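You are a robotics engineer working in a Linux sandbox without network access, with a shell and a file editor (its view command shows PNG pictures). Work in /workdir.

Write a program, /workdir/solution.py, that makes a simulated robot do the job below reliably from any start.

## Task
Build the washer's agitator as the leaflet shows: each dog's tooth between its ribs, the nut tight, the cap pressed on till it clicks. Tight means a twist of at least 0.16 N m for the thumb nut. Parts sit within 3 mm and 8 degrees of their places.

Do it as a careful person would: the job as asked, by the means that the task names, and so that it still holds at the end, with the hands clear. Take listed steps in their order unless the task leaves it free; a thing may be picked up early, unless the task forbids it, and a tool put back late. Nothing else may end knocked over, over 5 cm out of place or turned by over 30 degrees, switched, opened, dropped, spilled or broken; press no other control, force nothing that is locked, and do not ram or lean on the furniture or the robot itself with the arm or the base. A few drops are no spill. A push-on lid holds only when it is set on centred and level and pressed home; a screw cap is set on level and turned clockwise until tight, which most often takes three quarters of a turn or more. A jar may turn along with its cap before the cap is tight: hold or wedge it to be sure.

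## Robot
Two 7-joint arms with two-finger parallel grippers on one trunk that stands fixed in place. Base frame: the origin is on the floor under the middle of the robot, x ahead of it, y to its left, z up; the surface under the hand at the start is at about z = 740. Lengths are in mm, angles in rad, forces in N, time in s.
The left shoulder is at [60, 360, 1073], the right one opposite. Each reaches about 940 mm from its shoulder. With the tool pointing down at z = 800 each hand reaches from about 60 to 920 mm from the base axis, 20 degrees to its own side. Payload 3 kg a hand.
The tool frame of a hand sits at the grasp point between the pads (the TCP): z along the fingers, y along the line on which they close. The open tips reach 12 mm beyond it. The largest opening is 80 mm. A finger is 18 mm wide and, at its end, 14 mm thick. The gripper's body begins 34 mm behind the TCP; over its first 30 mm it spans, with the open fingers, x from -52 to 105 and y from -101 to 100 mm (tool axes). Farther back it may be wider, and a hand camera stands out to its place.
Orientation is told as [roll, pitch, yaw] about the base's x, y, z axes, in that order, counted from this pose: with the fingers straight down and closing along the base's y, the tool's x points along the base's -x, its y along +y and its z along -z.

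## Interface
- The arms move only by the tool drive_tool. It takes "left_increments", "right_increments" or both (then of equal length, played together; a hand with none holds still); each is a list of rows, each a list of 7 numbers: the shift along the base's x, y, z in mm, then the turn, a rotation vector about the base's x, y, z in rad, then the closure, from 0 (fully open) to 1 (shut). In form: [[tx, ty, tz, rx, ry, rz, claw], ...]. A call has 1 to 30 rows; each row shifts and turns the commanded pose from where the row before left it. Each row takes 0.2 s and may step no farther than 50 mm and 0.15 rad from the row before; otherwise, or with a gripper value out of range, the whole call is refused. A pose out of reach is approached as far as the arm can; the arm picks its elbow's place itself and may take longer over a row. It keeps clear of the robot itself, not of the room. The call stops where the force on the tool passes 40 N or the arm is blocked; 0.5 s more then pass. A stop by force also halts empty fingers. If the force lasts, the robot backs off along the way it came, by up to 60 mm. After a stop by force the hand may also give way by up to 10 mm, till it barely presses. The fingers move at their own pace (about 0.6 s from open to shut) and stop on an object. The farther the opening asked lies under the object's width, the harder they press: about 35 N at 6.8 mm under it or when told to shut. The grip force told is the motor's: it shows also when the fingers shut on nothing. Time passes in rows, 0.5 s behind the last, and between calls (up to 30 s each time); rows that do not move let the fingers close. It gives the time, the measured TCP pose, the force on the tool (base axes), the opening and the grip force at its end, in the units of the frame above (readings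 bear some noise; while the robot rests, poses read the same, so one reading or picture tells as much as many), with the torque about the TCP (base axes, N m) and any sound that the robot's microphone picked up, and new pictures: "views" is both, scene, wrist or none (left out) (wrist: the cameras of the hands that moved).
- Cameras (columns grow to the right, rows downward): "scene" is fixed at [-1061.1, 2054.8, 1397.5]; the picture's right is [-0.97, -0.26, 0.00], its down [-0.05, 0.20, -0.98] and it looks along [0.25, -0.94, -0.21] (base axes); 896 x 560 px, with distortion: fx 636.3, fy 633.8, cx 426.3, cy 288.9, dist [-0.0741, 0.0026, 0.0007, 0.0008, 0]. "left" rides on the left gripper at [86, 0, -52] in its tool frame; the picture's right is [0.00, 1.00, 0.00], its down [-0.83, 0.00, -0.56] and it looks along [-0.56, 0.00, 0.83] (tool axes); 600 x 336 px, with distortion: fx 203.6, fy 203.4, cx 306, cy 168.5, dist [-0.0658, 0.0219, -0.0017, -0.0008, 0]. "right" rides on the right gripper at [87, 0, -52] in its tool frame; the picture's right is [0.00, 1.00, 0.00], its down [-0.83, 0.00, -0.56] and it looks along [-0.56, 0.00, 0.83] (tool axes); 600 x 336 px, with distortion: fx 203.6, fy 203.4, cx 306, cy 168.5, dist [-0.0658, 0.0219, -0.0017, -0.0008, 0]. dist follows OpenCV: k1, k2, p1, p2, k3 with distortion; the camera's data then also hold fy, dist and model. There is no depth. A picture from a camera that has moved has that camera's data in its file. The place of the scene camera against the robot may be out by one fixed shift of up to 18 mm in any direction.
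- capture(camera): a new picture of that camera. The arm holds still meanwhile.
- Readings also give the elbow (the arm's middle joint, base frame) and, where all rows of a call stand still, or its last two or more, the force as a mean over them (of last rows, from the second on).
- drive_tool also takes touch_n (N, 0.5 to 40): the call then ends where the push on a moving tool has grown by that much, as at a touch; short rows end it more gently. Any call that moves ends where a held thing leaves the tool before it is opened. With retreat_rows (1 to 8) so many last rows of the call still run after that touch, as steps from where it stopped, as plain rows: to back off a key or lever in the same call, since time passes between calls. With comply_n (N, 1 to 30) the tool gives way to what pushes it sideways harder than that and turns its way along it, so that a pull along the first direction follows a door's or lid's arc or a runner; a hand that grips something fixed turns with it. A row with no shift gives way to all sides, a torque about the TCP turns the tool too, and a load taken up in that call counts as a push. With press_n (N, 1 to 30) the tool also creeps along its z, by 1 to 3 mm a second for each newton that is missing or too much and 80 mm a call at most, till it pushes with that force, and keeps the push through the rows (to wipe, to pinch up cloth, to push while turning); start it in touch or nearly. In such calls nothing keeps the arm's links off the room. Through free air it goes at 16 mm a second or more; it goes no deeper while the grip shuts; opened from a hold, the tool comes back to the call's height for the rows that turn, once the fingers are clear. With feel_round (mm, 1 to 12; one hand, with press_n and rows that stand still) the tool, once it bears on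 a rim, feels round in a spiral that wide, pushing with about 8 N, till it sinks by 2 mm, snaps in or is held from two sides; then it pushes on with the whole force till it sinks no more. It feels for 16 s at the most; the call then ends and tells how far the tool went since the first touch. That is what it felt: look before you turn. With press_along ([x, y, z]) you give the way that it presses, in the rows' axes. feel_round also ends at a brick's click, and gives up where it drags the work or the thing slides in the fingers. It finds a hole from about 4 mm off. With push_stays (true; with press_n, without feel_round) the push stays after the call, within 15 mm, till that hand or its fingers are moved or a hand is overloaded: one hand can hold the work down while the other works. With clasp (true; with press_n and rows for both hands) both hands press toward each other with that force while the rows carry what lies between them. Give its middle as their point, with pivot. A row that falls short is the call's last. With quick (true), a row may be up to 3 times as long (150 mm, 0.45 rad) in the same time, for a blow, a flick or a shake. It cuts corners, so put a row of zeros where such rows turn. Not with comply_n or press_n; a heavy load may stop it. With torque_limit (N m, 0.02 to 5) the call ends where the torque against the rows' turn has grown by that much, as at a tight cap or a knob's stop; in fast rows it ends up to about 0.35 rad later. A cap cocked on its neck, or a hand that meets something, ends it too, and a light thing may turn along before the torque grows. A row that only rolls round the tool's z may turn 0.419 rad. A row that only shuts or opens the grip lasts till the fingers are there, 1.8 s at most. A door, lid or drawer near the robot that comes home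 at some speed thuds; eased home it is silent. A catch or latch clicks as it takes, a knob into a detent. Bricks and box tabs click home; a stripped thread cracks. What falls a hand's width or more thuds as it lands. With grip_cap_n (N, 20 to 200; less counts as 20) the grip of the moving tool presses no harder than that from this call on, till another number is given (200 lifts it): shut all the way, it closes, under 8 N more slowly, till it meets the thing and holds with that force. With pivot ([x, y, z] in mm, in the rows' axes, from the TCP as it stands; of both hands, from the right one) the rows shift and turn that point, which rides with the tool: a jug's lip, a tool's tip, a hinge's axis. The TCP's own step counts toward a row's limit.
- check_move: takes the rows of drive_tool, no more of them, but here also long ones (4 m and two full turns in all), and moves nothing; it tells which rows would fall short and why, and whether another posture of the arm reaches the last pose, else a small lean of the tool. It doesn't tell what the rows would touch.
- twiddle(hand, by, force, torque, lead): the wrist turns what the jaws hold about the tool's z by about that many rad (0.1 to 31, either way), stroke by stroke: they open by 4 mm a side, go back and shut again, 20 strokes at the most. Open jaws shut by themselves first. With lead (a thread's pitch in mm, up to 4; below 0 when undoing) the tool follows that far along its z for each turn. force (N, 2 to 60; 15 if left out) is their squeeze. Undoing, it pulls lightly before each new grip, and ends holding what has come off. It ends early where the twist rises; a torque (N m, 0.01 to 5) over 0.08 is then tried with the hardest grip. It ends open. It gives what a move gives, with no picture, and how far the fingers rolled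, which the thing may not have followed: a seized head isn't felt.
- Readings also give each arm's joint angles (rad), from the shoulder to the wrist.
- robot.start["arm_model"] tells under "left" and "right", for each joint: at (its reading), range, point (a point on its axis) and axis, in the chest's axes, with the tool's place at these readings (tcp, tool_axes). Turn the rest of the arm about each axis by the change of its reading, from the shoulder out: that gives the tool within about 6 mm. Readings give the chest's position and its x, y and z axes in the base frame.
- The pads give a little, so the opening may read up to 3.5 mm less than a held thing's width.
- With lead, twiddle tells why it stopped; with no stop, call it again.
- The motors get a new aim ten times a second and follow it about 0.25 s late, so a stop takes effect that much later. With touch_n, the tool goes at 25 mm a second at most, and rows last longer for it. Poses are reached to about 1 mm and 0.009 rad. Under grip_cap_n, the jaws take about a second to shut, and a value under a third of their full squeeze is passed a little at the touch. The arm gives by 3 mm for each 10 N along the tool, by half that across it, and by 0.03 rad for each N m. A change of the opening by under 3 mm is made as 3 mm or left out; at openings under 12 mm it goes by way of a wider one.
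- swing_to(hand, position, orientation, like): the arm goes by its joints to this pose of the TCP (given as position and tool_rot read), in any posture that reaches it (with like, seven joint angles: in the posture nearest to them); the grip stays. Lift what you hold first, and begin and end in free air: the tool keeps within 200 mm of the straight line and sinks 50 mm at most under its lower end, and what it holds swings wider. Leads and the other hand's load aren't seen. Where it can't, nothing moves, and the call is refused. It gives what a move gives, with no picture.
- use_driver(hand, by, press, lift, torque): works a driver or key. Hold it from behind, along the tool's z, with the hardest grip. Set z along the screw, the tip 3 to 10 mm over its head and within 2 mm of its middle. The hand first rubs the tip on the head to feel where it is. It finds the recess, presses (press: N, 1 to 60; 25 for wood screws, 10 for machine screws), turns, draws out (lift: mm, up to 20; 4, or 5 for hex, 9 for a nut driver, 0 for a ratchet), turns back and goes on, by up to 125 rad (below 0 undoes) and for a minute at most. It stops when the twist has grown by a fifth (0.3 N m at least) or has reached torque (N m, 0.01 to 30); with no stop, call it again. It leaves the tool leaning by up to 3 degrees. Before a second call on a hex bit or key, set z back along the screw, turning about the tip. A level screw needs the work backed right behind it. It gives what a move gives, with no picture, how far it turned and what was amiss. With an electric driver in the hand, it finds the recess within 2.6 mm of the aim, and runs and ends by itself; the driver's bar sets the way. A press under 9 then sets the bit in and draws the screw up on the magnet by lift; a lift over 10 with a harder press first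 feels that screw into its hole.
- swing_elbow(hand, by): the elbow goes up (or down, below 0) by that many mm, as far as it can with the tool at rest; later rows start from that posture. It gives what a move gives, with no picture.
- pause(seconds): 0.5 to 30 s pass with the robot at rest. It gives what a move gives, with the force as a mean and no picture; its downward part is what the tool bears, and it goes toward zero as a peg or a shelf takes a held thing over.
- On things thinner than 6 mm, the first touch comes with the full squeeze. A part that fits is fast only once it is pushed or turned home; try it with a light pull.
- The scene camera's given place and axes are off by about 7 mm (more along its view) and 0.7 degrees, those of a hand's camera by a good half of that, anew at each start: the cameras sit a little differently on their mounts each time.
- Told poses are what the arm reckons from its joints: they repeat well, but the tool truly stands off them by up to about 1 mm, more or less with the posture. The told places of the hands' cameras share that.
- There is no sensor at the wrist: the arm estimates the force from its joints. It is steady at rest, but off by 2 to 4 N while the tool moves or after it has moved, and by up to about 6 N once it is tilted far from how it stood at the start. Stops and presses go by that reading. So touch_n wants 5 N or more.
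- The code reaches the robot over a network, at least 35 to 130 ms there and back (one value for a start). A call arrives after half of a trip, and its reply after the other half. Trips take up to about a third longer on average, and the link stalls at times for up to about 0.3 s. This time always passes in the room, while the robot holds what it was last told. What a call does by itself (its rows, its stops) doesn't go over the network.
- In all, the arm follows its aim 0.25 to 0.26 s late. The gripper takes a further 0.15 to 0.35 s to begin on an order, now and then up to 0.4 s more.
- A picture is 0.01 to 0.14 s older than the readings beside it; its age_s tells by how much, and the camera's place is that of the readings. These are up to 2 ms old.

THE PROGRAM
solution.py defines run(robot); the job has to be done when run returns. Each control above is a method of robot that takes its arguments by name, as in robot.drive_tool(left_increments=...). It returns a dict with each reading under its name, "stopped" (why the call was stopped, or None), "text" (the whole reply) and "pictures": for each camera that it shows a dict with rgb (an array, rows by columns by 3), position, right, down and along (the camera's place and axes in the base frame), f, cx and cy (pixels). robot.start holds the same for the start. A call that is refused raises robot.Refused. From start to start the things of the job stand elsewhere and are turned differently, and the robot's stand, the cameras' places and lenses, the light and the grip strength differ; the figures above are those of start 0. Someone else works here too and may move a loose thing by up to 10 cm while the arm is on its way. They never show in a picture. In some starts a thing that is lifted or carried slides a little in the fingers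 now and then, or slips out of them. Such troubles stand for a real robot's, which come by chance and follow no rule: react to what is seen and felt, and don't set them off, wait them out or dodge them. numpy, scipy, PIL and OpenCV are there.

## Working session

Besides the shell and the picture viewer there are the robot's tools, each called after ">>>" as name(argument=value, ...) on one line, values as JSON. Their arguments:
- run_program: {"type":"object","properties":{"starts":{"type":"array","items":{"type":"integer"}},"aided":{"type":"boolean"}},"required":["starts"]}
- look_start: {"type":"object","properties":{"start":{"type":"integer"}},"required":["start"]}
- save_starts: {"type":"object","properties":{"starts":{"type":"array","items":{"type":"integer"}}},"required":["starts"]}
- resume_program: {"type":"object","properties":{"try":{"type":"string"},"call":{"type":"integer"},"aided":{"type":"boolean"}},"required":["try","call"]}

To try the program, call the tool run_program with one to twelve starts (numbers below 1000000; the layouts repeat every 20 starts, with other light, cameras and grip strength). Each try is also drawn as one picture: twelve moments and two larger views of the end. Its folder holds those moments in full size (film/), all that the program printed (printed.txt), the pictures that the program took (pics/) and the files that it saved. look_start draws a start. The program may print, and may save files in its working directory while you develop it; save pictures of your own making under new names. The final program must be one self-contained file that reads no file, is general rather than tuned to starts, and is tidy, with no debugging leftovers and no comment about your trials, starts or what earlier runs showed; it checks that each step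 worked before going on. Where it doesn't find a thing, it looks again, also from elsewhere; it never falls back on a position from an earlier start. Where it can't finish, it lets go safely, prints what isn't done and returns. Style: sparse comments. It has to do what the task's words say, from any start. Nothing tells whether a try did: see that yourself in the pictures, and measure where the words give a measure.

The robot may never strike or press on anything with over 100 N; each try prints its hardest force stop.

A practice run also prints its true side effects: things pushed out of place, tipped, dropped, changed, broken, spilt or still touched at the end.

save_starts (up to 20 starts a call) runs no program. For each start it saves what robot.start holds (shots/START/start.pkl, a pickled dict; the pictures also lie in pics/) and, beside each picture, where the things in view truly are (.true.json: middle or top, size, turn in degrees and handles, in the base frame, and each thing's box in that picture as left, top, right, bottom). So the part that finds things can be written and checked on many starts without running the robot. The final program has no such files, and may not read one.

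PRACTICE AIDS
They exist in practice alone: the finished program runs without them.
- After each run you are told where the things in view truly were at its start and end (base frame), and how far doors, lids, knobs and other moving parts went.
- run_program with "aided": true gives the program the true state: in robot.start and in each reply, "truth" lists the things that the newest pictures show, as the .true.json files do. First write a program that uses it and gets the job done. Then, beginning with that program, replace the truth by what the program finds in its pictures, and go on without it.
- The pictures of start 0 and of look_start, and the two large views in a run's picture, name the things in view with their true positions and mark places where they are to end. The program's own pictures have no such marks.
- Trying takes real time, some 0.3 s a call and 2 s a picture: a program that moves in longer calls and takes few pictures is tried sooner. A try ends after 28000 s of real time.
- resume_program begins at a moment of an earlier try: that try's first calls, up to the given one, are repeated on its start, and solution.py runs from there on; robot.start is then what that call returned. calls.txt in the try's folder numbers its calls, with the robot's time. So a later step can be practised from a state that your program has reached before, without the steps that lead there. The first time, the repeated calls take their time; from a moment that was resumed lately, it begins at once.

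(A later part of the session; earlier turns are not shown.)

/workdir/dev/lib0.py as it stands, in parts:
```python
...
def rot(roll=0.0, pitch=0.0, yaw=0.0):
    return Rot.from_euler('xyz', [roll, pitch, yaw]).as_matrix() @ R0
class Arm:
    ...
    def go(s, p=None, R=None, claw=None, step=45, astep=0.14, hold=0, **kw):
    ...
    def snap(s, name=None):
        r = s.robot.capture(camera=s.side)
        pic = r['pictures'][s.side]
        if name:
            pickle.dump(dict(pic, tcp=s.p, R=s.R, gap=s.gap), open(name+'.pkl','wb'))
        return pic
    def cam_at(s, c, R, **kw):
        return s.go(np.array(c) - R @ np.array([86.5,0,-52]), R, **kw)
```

View /tmp/a.png

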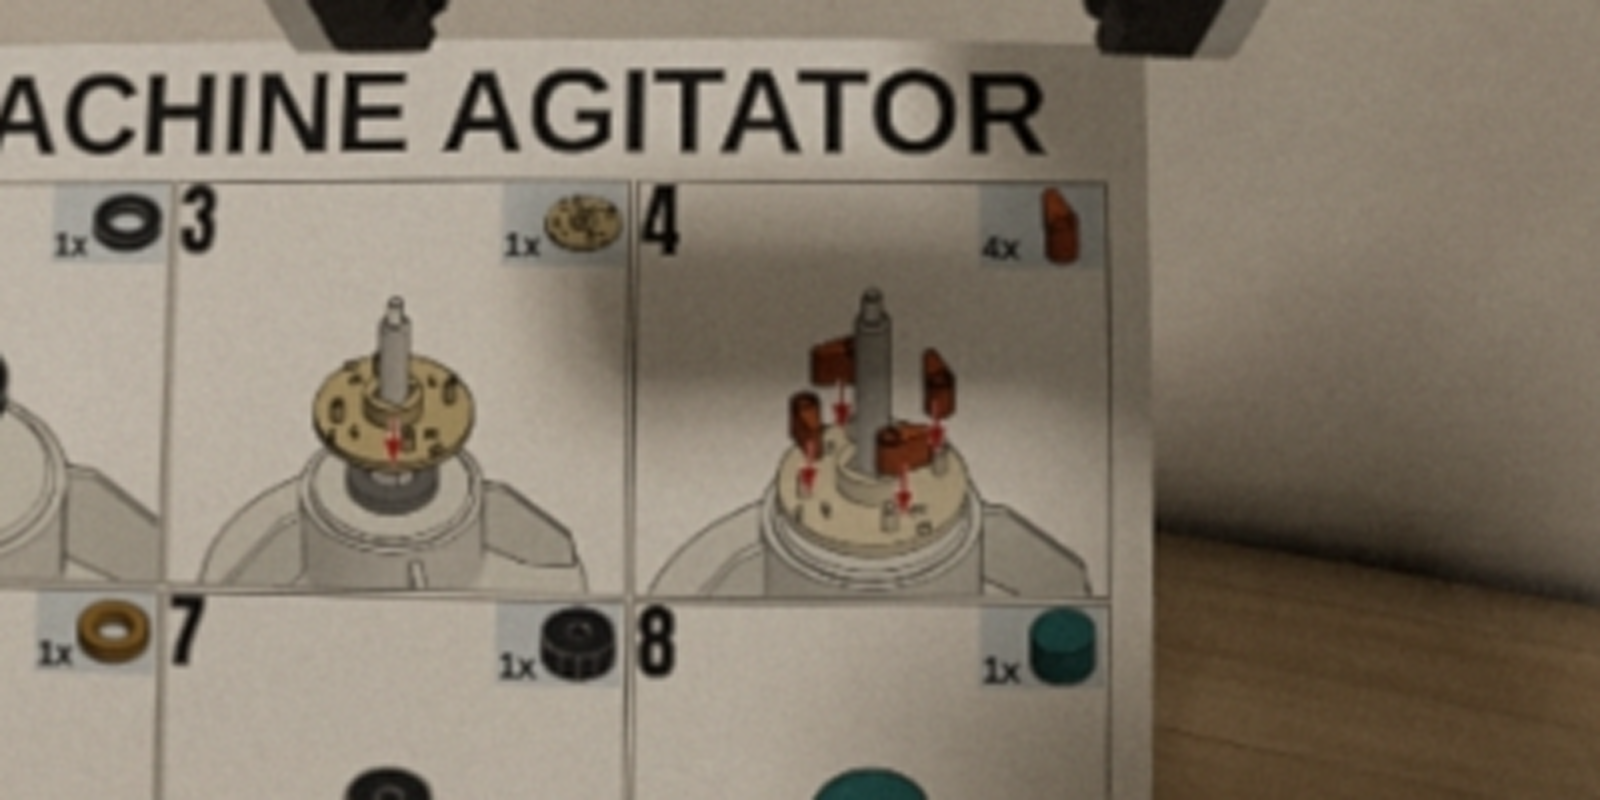

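View /tmp/b.png

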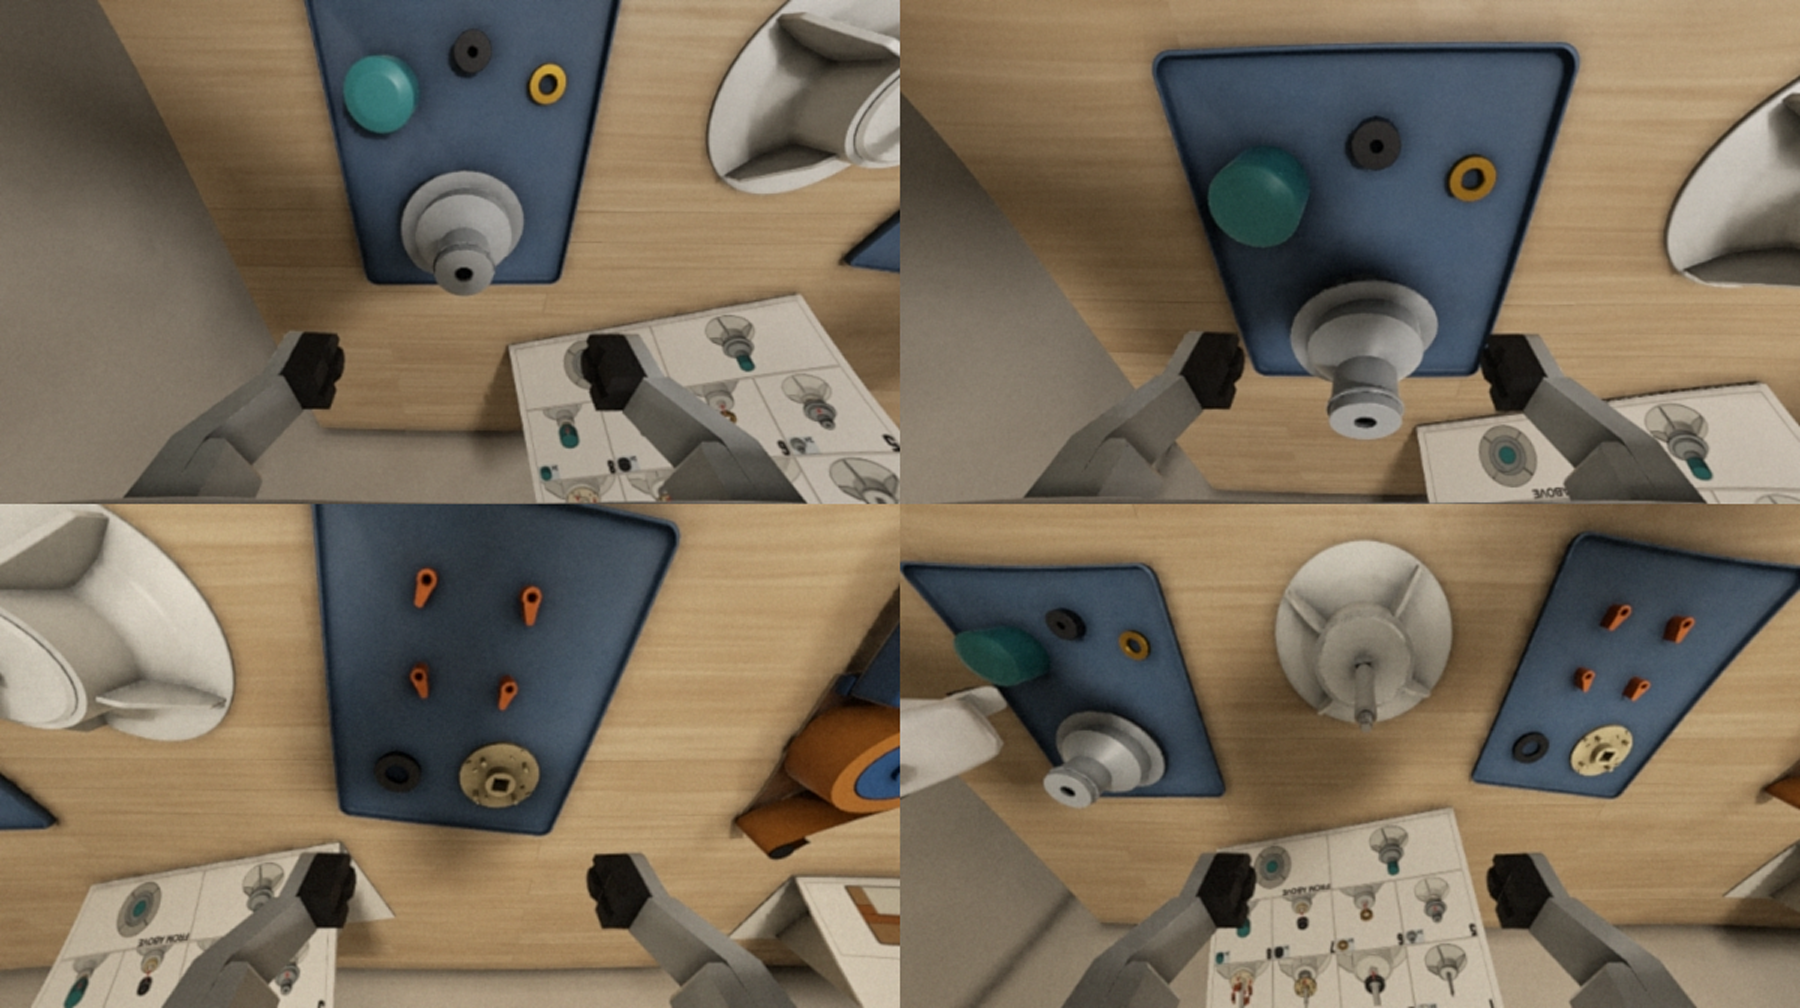

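```bash
cd /workdir/dev; cat > e2.py <<'E'
def view(A, name, target, dist, yaw, elev, pitch=0.0):
    # camera at dist from target, looking along heading yaw, elev below horizontal
    d = np.array([math.cos(elev)*math.cos(yaw), math.cos(elev)*math.sin(yaw), -math.sin(elev)])
    r = A.cam_at(np.array(target) - d*dist, rot(0,pitch,yaw), hold=1)
    if r['stopped']: print(name, r['stopped'])
    print(name, A.p.round(1))
    A.snap(name)
def run(robot):
    L, Rr = Arm(robot,'left'), Arm(robot,'right')
    D = math.radians
    cam=[589,357,753]
    L.go([600,357,900])
    for i,y in enumerate([0,-45,45,90]):
        view(L,'cam%d'%i,cam,85,D(y),D(72))
    view(L,'cam4',cam,115,D(45),D(45))
    view(L,'cam5',cam,130,D(0),D(30),-0.3)
    L.go(L.p+[0,0,50])
    dog=[493,355,755]
    for i,y in enumerate([0,80]):
        view(L,'dog%d'%i,dog,78,D(y),D(75))
    view(L,'dog2',dog,110,D(80),D(35),-0.2)
    L.go(L.p+[0,0,60])
    view(L,'ring0',[583,252,750],85,D(0),D(72))
    view(L,'ring1',[583,252,750],115,D(0),D(45))
    L.go([500,300,1060], rot())
    view(L,'base0',[448,19,900],150,D(0),D(70))
    L.go([448,200,1030], rot(0,0,D(-90)))
    view(L,'base1',[448,19,890],165,D(-90),D(35))
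    view(L,'base2',[448,19,890],170,D(-80),D(5),-0.9)
    L.go([448,200,1030], rot(0,0,D(-90)))
    view(L,'base3',[448,19,890],165,D(-45),D(35))
    view(L,'base4',[448,19,943],100,D(-45),D(50))
    L.go([500,300,1060], rot())
    Rr.go([500,-317,950])
    view(Rr,'aug0',[581,-317,849],100,D(0),D(70))
    view(Rr,'aug1',[581,-317,815],170,D(0),D(25),-0.5)
    Rr.go([480,-317,900], rot())
    view(Rr,'nut0',[420,-312,755],85,D(0),D(72))
    view(Rr,'nut1',[420,-312,755],115,D(0),D(35),-0.2)
    view(Rr,'brg0',[444,-244,750],85,D(0),D(72))
    view(Rr,'brg1',[444,-244,750],115,D(0),D(35),-0.2)
    Rr.go(Rr.p+[0,0,60])
    view(Rr,'cap1',[452,-387,767],150,D(0),D(30),-0.3)
    Rr.go([480,-317,950], rot())
E
cat lib0.py e2.py > ../solution.py
```

```text
(no output)
```

>>> run_program(starts=[0], aided=true)

```text
start 0: the program ran to its end; ended at 62 s after 57 calls; force stops 0; side effects: none; picture: runs/004_start0/film.png
truly, at the start (base frame, mm): agitator base middle [448.0, 19.0, 841.0], turned 100.0 degrees; thrust ring middle [583.0, 252.0, 748.0], turned -98.0 degrees; ratchet cam middle [589.0, 357.0, 753.0], turned -98.0 degrees; ratchet dog middle [424.0, 367.0, 753.0], turned -88.0 degrees; ratchet dog middle [413.0, 291.0, 753.0], turned -113.0 degrees; ratchet dog middle [493.0, 355.0, 753.0], turned -106.0 degrees; ratchet dog middle [482.0, 284.0, 753.0], turned -78.0 degrees; spiral auger middle [581.0, -317.0, 796.0], turned -89.0 degrees; agitator cap middle [452.0, -387.0, 767.0], turned -89.0 degrees; blue auger tray middle [521.0, -318.0, 746.0], turned -89.0 degrees; blue ratchet tray middle [508.0, 323.0, 746.0], turned -98.0 degrees; agitator leaflet middle [843.0, -16.0, 873.0], turned -75.0 degrees
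truly, at the end (base frame, mm): agitator base middle [448.0, 19.0, 841.0], turned 100.0 degrees; thrust ring middle [583.0, 252.0, 748.0], turned -98.0 degrees; ratchet cam middle [589.0, 357.0, 753.0], turned -98.0 degrees; ratchet dog middle [424.0, 367.0, 753.0], turned -88.0 degrees; ratchet dog middle [413.0, 291.0, 753.0], turned -113.0 degrees; ratchet dog middle [493.0, 355.0, 753.0], turned -106.0 degrees; ratchet dog middle [482.0, 284.0, 753.0], turned -78.0 degrees; spiral auger middle [581.0, -317.0, 796.0], turned -89.0 degrees; bronze bearing middle [444.0, -244.0, 748.0], turned -89.0 degrees; thumb nut middle [420.0, -312.0, 751.0], turned -89.0 degrees; agitator cap middle [440.0, -395.0, 767.0], turned -74.0 degrees; blue auger tray middle [521.0, -318.0, 746.0], turned -89.0 degrees; blue ratchet tray middle [508.0, 323.0, 746.0], turned -98.0 degrees
cam0 [649.1 357.3 782.8]
cam1 [631.3 314.3 781.6]
cam2 [631.6 399.8 781.6]
cam3 [589.3 417.1 781.1]
cam4 [592.5 360.2 782.4]
cam5 [575.  357.2 794.4]
dog0 [559.4 354.6 778.4]
dog1 [504.5 420.9 778.8]
dog2 [494.1 359.5 783.6]
ring0 [642.6 251.6 777.6]
ring1 [587.6 252.5 779.9]
base0 [483.5  18.9 989.5]
base1 [447.5  67.9 933.2]
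base2 [435.9  92.  940.3]
base3 [412.8  52.8 932.9]
base4 [464.3   3.2 967.9]
aug0 [ 632.9 -316.5  890.7]
aug1 [ 527.6 -317.7  883.8]
nut0 [ 480.1 -312.   783.7]
nut1 [ 420.8 -312.3  786.5]
brg0 [ 504.8 -243.2  779.5]
brg1 [ 444.9 -245.   782. ]
cap1 [ 419.9 -387.2  818.9]
```

```bash
cd /workdir/dev; cat > vz.py <<'E'
import pickle,cv2,numpy as np
def load(run,n):
    import glob
    d=glob.glob(f'/workdir/runs/{run}*')[0]
    return pickle.load(open(f'{d}/{n}.pkl','rb'))
def proj(p,X):
    X=np.asarray(X,float); M=np.array([p['right'],p['down'],p['along']],float)
    c=(X-np.array(p['position']))@M.T
    x,y=c[...,0]/c[...,2],c[...,1]/c[...,2]
    k1,k2,p1,p2,k3=p['dist']; r2=x*x+y*y; s=1+k1*r2+k2*r2*r2+k3*r2**3
    return np.stack([p['f']*(x*s+2*p1*x*y+p2*(r2+2*x*x))+p['cx'],p['fy']*(y*s+p1*(r2+2*y*y)+2*p2*x*y)+p['cy']],-1)
def crop(p,X,half,size=600,flip=True,gain=1.0):
    u,v=proj(p,X); s=size/(2*half)
    M=np.array([[s,0,size/2-s*u],[0,s,size/2-s*v]])
    im=cv2.warpAffine(p['rgb'][...,::-1],M,(size,size),flags=cv2.INTER_CUBIC)
    im=np.clip(im*gain,0,255).astype(np.uint8)
    return cv2.rotate(im,cv2.ROTATE_180) if flip else im
def grid(ims,n,out='/tmp/a.png'):
    ims=list(ims)
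    while len(ims)%n: ims.append(np.zeros_like(ims[0]))
    cv2.imwrite(out,np.vstack([np.hstack(ims[i:i+n]) for i in range(0,len(ims),n)]))
def ortho(p,c,z,half,res=0.15):
    n=int(2*half/res); a=(np.arange(n)-n/2+.5)*res
    X=np.stack([c[0]+a[None,:]+0*a[:,None],c[1]-a[:,None]+0*a[None,:],np.full((n,n),z)],-1)
    uv=proj(p,X).astype(np.float32)
    return cv2.remap(p['rgb'][...,::-1],uv[...,0],uv[...,1],cv2.INTER_CUBIC)
E
python3 -c "
from vz import *
grid([crop(load('004','cam%d'%i),[589,357,753],110 if i<4 else 85,gain=1.3) for i in range(6)],3)
grid([crop(load('004','dog%d'%i),[493,355,755],50,500,gain=1.3) for i in range(3)]+[crop(load('004','ring%d'%i),[583,252,750],70,500,gain=2) for i in range(2)],3,'/tmp/b.png')
"
```

```text
(no output)
```

View /tmp/a.png

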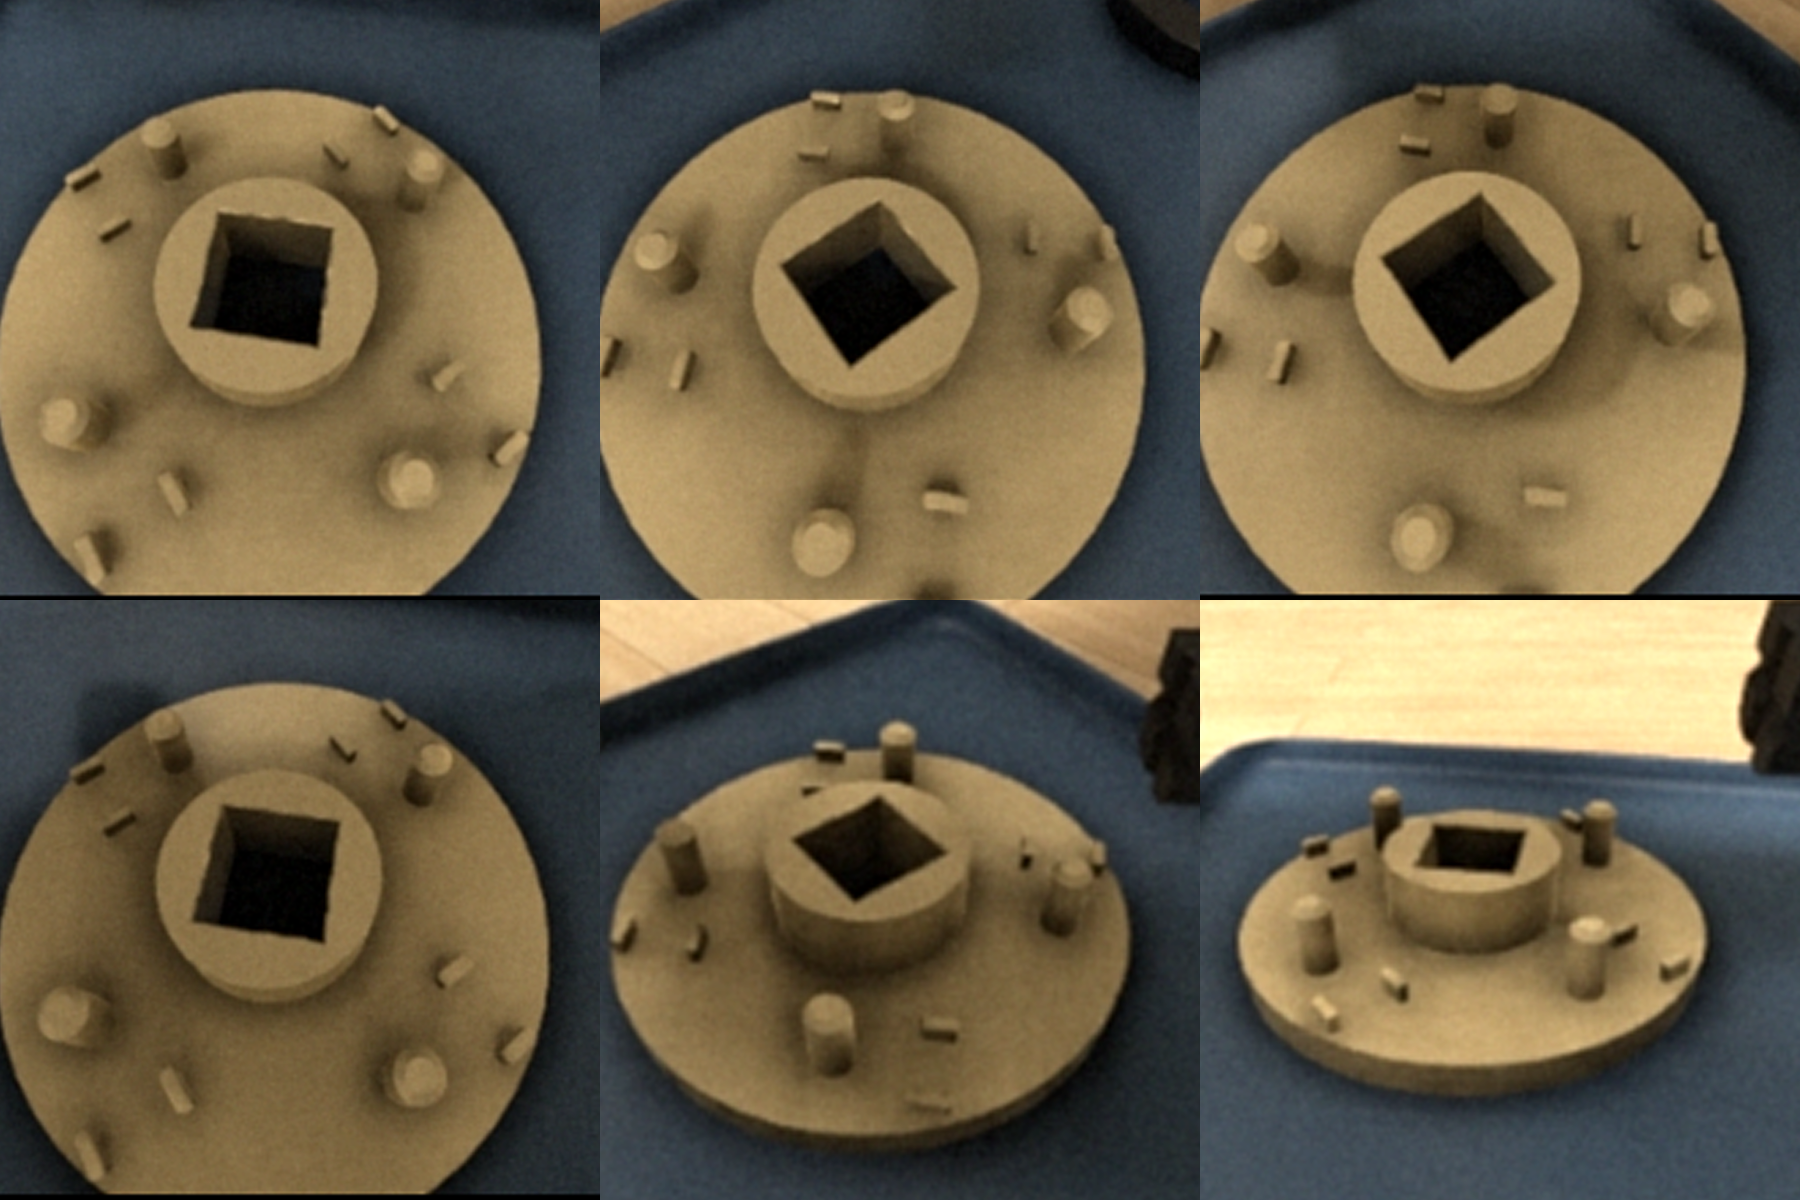

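View /tmp/b.png

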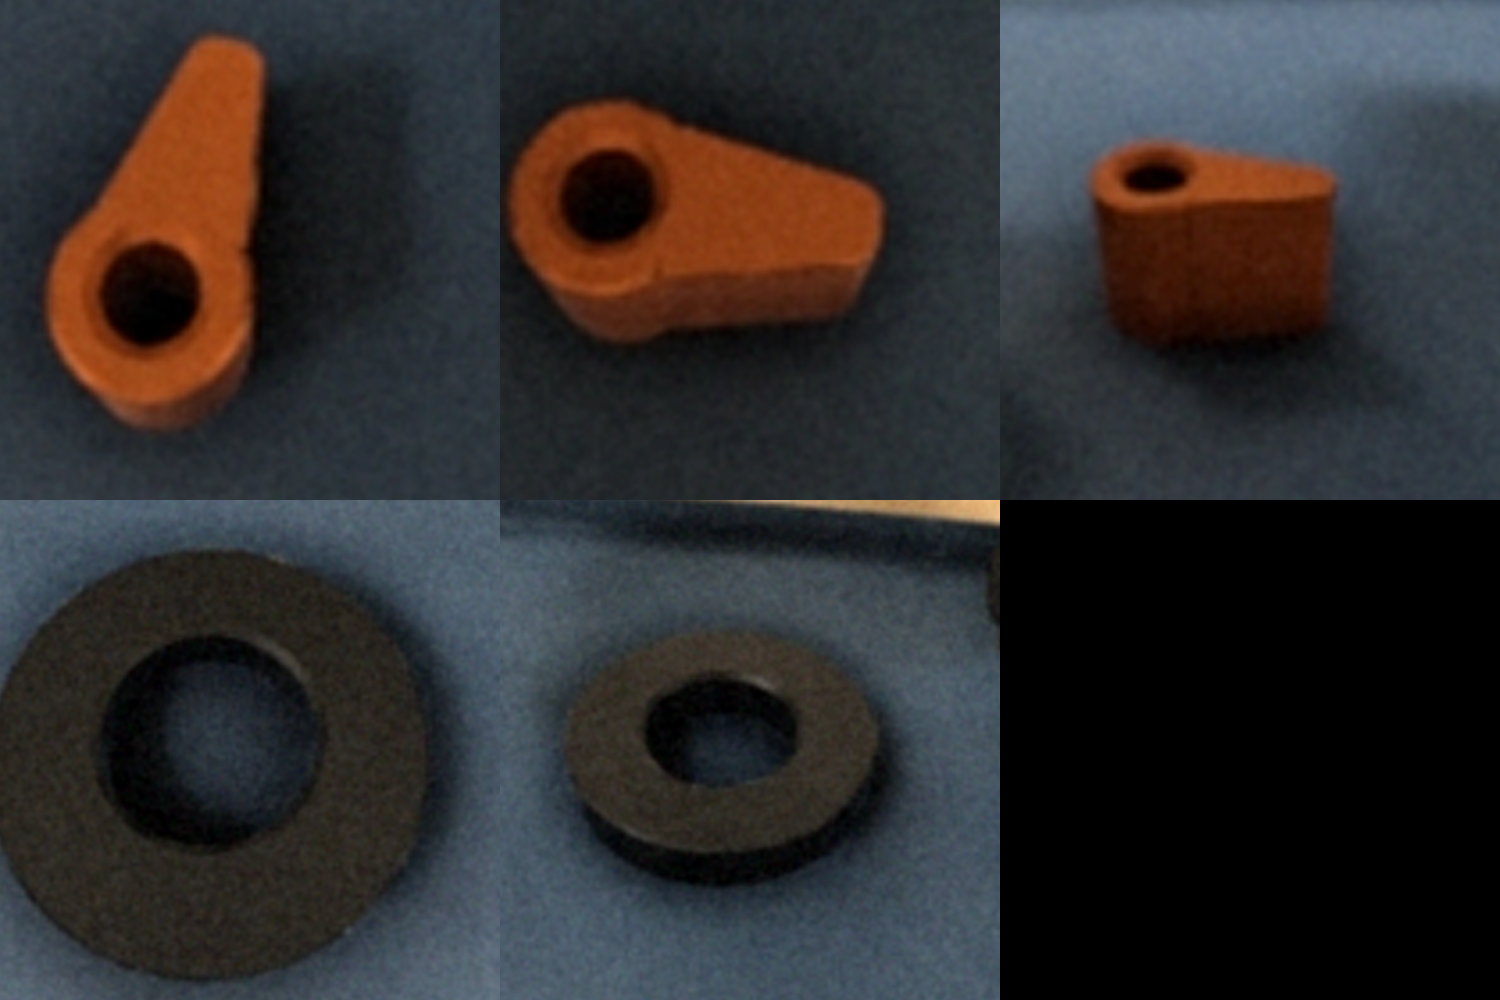

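```bash
cd /workdir/dev; python3 -c "
from vz import *
grid([crop(load('004','base%d'%i),[448,19,885 if i<4 else 915],95,gain=1.2) for i in range(5)]+[crop(load('004','aug1'),[581,-317,800],90)],3)
grid([crop(load('004',n),X,h,450,gain=g) for n,X,h,g in [('aug0',[581,-317,830],100,1),('nut0',[420,-312,755],55,2),('nut1',[420,-312,755],45,2),('brg0',[444,-244,750],55,1.2),('brg1',[444,-244,750],45,1.2),('cap1',[440,-395,767],70,1.5)]],3,'/tmp/b.png')
"
```

```text
(no output)
```

View /tmp/a.png

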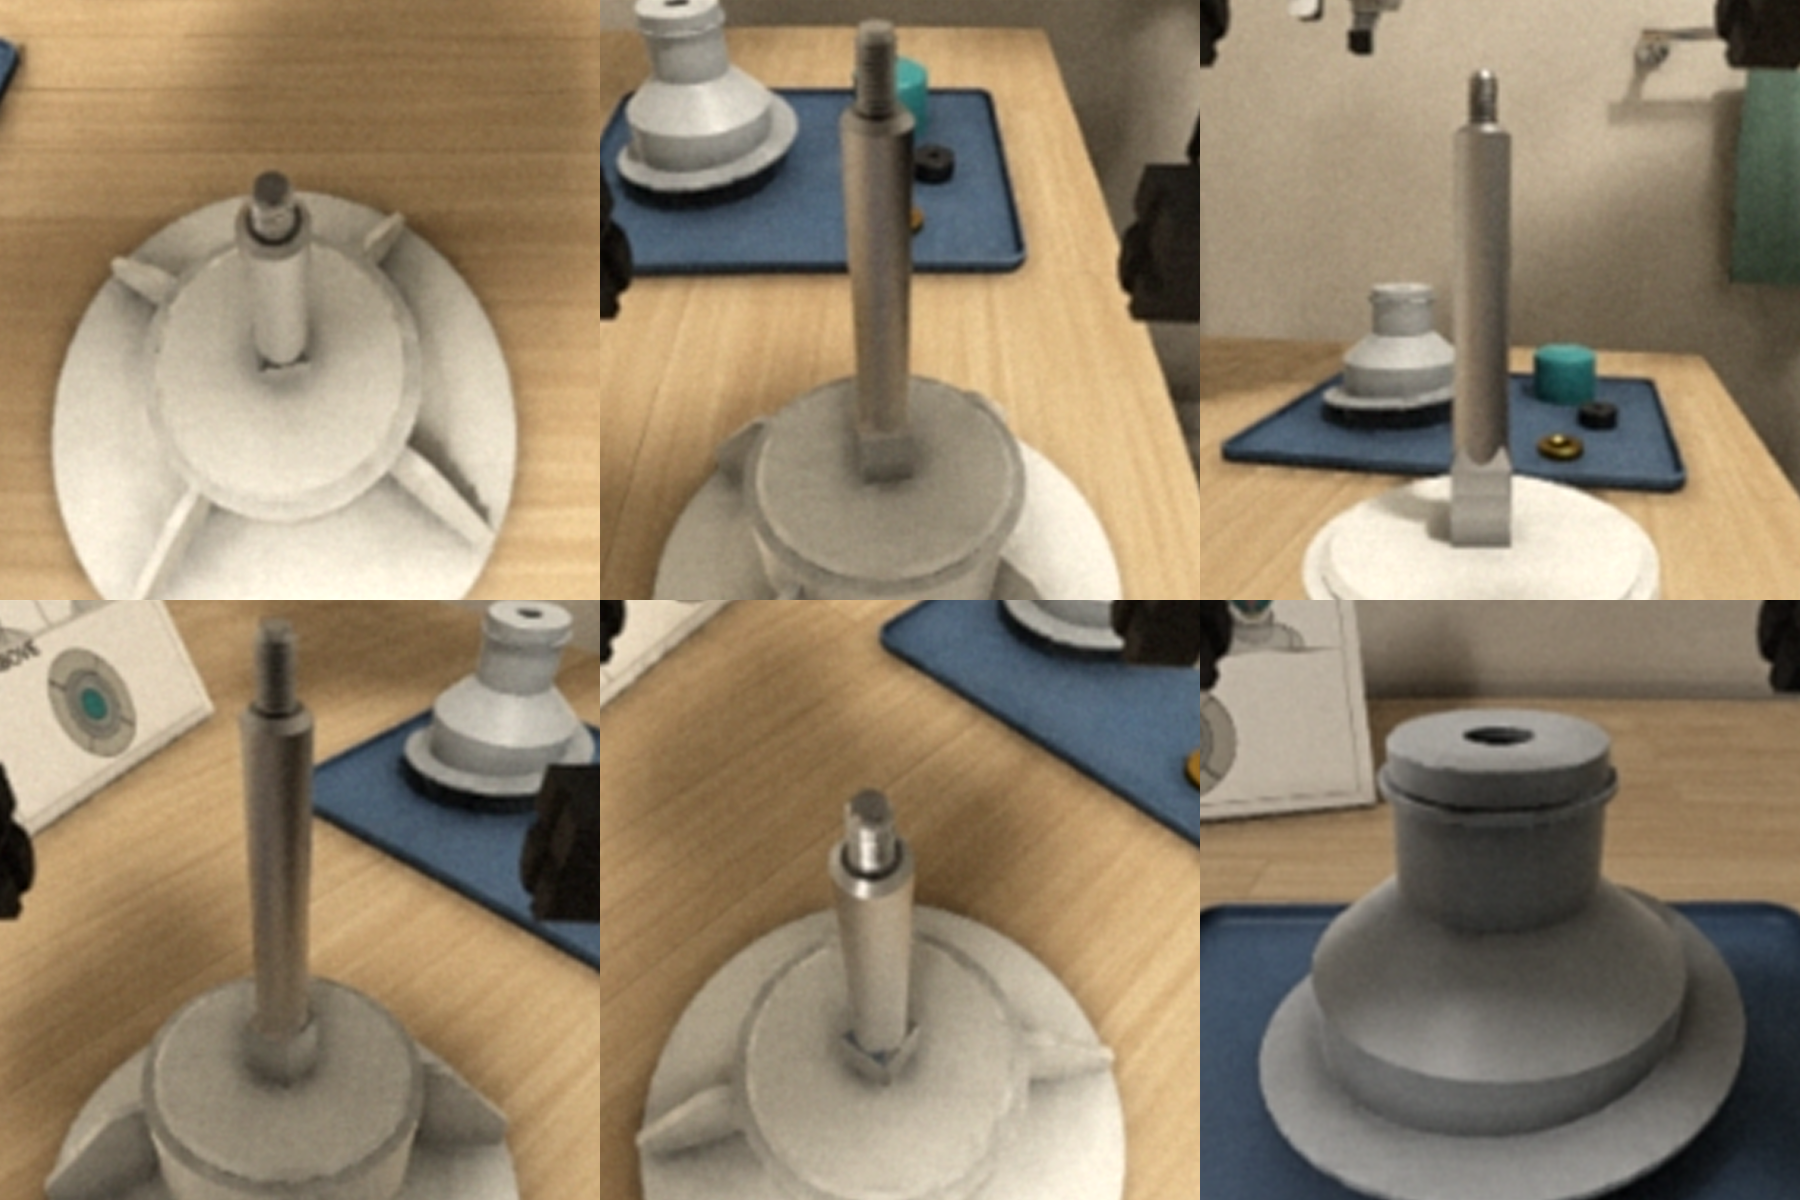

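View /tmp/b.png

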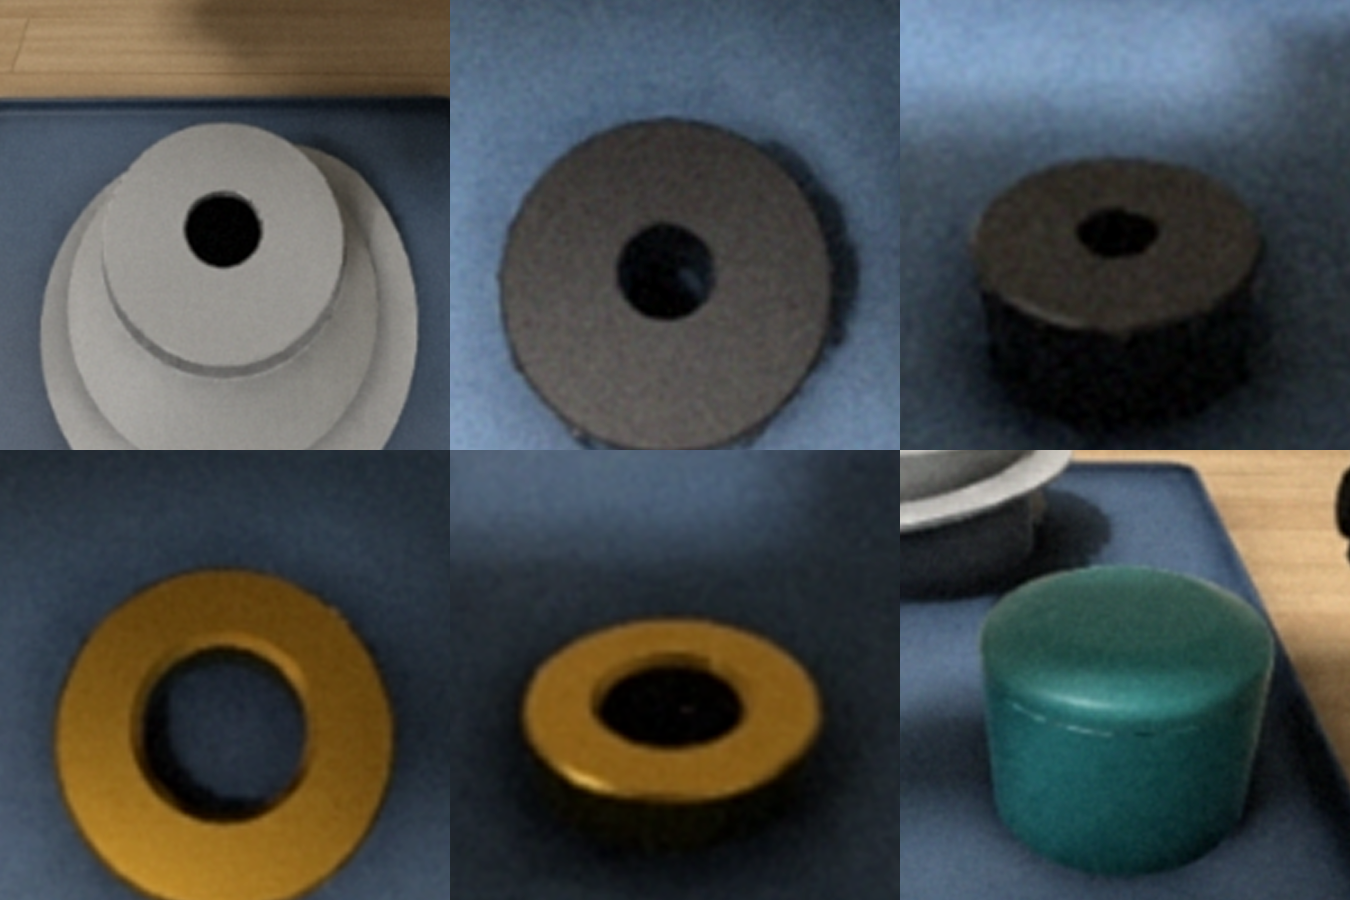

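```bash
cd /workdir/dev; cat > e3.py <<'E'
def run(robot):
    L, Rr = Arm(robot,'left'), Arm(robot,'right')
    D = math.radians
    L.go([540,200,1080], rot())
    Rr.go([540,-300,1150])
    Rv=rot(0,-D(56),D(90))
    Rr.cam_at([540,-80,1140], Rv); print(Rr.r['text'])
    for claw in (0,0.5,0.8,1):
        for y in (0,90):
            L.go([540,200,1080], rot(0,0,D(y)), claw=claw, hold=4)
            print(L.p, L.gap)
            pic=Rr.snap(); pickle.dump(dict(pic,tcp=L.p,R=L.R,gap=L.gap),open('g_%d_%d.pkl'%(claw*100,y),'wb'))
            L.snap('own_%d_%d'%(claw*100,y))
    for claw in (0,0.8):
        for nm,R in (('m90',rot(0,0,D(-90))),('under',rot(D(-70),0,0))):
            L.go([540,200,1120], R, claw=claw, hold=4)
            pic=Rr.snap(); pickle.dump(dict(pic,tcp=L.p,R=L.R,gap=L.gap),open('g_%d_%s.pkl'%(claw*100,nm),'wb'))
    print(L.r['text'])
E
cat lib0.py e3.py > ../solution.py
```

```text
(no output)
```

>>> run_program(starts=[0], aided=true)

```text
start 0: the program ran to its end; ended at 54 s after 35 calls; force stops 0; side effects: none; picture: runs/005_start0/film.png
truly, at the start (base frame, mm): agitator base middle [448.0, 19.0, 841.0], turned 100.0 degrees; thrust ring middle [583.0, 252.0, 748.0], turned -98.0 degrees; ratchet cam middle [589.0, 357.0, 753.0], turned -98.0 degrees; ratchet dog middle [424.0, 367.0, 753.0], turned -88.0 degrees; ratchet dog middle [413.0, 291.0, 753.0], turned -113.0 degrees; ratchet dog middle [493.0, 355.0, 753.0], turned -106.0 degrees; ratchet dog middle [482.0, 284.0, 753.0], turned -78.0 degrees; spiral auger middle [581.0, -317.0, 796.0], turned -89.0 degrees; agitator cap middle [452.0, -387.0, 767.0], turned -89.0 degrees; blue auger tray middle [521.0, -318.0, 746.0], turned -89.0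 degrees; blue ratchet tray middle [508.0, 323.0, 746.0], turned -98.0 degrees; agitator leaflet middle [843.0, -16.0, 873.0], turned -75.0 degrees
truly, at the end (base frame, mm): agitator base middle [448.0, 19.0, 841.0], turned 100.0 degrees; thrust ring middle [583.0, 252.0, 748.0], turned -98.0 degrees; ratchet cam middle [589.0, 357.0, 753.0], turned -98.0 degrees; ratchet dog middle [424.0, 367.0, 753.0], turned -88.0 degrees; ratchet dog middle [413.0, 291.0, 753.0], turned -113.0 degrees; ratchet dog middle [493.0, 355.0, 753.0], turned -106.0 degrees; ratchet dog middle [482.0, 284.0, 753.0], turned -78.0 degrees; spiral auger middle [581.0, -317.0, 796.0], turned -89.0 degrees; agitator cap middle [452.0, -387.0, 767.0], turned -89.0 degrees; blue ratchet tray middle [508.0, 323.0, 746.0], turned -98.0 degrees
time_s: 5.7
left_position: [540.0, 199.5, 1080.2]
left_tool_rot: [0.0, 0.0, 0.0]
left_wrist_force: [0.7, -0.5, -2.0]
left_ft_torque: [0.0, 0.06, 0.06]
left_finger_gap: 80.0
left_grip_force: 0.1
left_joint angles: [0.126, -0.131, 0.19, 2.196, 0.028, 1.075, 0.302]
left_elbow: [97.1, 339.9, 1397.0]
right_position: [539.9, 12.4, 1182.0]
right_tool_rot: [-0.009, -0.976, 1.58]
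right_wrist_force: [-2.7, 0.1, -1.6]
right_ft_torque: [0.02, -0.18, -0.31]
right_finger_gap: 80.0
right_grip_force: 0.0
right_joint angles: [0.585, -0.068, -0.094, 2.072, 1.122, 0.937, -1.709]
right_elbow: [115.0, -333.0, 1394.1]
right joints allow a turn about the tool's z of: [3.665, -1.92]
chest position: [-0.2, 0.0, 1073.0]
chest axes: [[1.0, 0.0, 0.0001], [0.0, 1.0, 0.0], [-0.0001, 0.0, 1.0]]
[ 540.9  200.  1080.1] 80.0
[ 540.1  200.1 1079.5] 80.0
[ 539.7  200.3 1079.6] 40.0
[ 539.9  200.6 1079.8] 40.0
[ 539.9  199.9 1079.7] 16.1
[ 539.6  200.  1079.7] 16.1
[ 539.7  200.  1079.5] 0.0
[ 539.3  200.6 1079.8] 0.0
time_s: 53.5
left_position: [539.9, 200.8, 1119.8]
left_tool_rot: [-1.22, 0.004, 0.0]
left_wrist_force: [-1.0, -1.6, -0.3]
left_mean force: [-0.89, -1.25, -0.64]
left_ft_torque: [-0.25, -0.29, -0.13]
left_finger_gap: 16.1
left_grip_force: 0.0
left_joint angles: [0.08, -0.106, -0.12, 2.304, 1.251, 1.393, -0.6]
left_elbow: [107.9, 366.1, 1396.1]
right_position: [540.0, 12.0, 1182.1]
right_tool_rot: [-0.003, -0.977, 1.572]
right_wrist_force: [-0.7, -1.9, -3.2]
right_mean force: [-0.9, -1.85, -2.89]
right_ft_torque: [0.28, 0.07, -0.2]
right_finger_gap: 80.0
right_grip_force: 0.0
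right_joint angles: [0.583, -0.07, -0.094, 2.073, 1.124, 0.937, -1.705]
right_elbow: [114.1, -334.1, 1394.0]
left joints allow a turn about the tool's z of: [2.967, -2.618]
chest position: [-0.1, 0.0, 1073.0]
chest axes: [[1.0, 0.0, -0.0001], [0.0, 1.0, 0.0], [0.0001, 0.0, 1.0]]
```

```bash
cd /workdir/dev; cat >> vz.py <<'E'
def plane(p,o,u,v,ur,vr,res=0.4,tick=20,gain=1.3):
    a=np.arange(ur[0],ur[1],res); b=np.arange(vr[1],vr[0],-res)
    X=np.array(o)+a[None,:,None]*np.array(u)+b[:,None,None]*np.array(v)
    uv=proj(p,X).astype(np.float32)
    im=cv2.remap(p['rgb'][...,::-1],uv[...,0],uv[...,1],cv2.INTER_CUBIC)
    im=np.clip(im*gain,0,255).astype(np.uint8)
    if tick:
        ov=im.copy()
        for t in range(int(np.ceil(ur[0]/tick))*tick,int(ur[1]),tick):
            x=int((t-ur[0])/res); cv2.line(ov,(x,0),(x,im.shape[0]),(0,0,255) if t==0 else (0,255,0),1); cv2.putText(im,str(t),(x+1,10),0,0.35,(255,0,0));cv2.putText(ov,str(t),(x+1,10),0,0.35,(255,0,0))
        for t in range(int(np.ceil(vr[0]/tick))*tick,int(vr[1]),tick):
            y=int((vr[1]-t)/res); cv2.line(ov,(0,y),(im.shape[1],y),(0,0,255) if t==0 else (0,255,0),1); cv2.putText(im,str(t),(0,y-1),0,0.35,(255,0,0));cv2.putText(ov,str(t),(0,y-1),0,0.35,(255,0,0))
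        im=cv2.addWeighted(im,0.7,ov,0.3,0)
    return im
E
python3 -c "
from vz import *
ims=[]
for n in ['g_0_0','g_0_90','g_0_m90','g_50_90','g_80_90','g_80_0']:
    p=load('005',n); ims.append(plane(p,p['tcp'],[1,0,0],[0,0,1],(-120,120),(-30,200)))
grid(ims,3)
"
```

```text
(no output)
```

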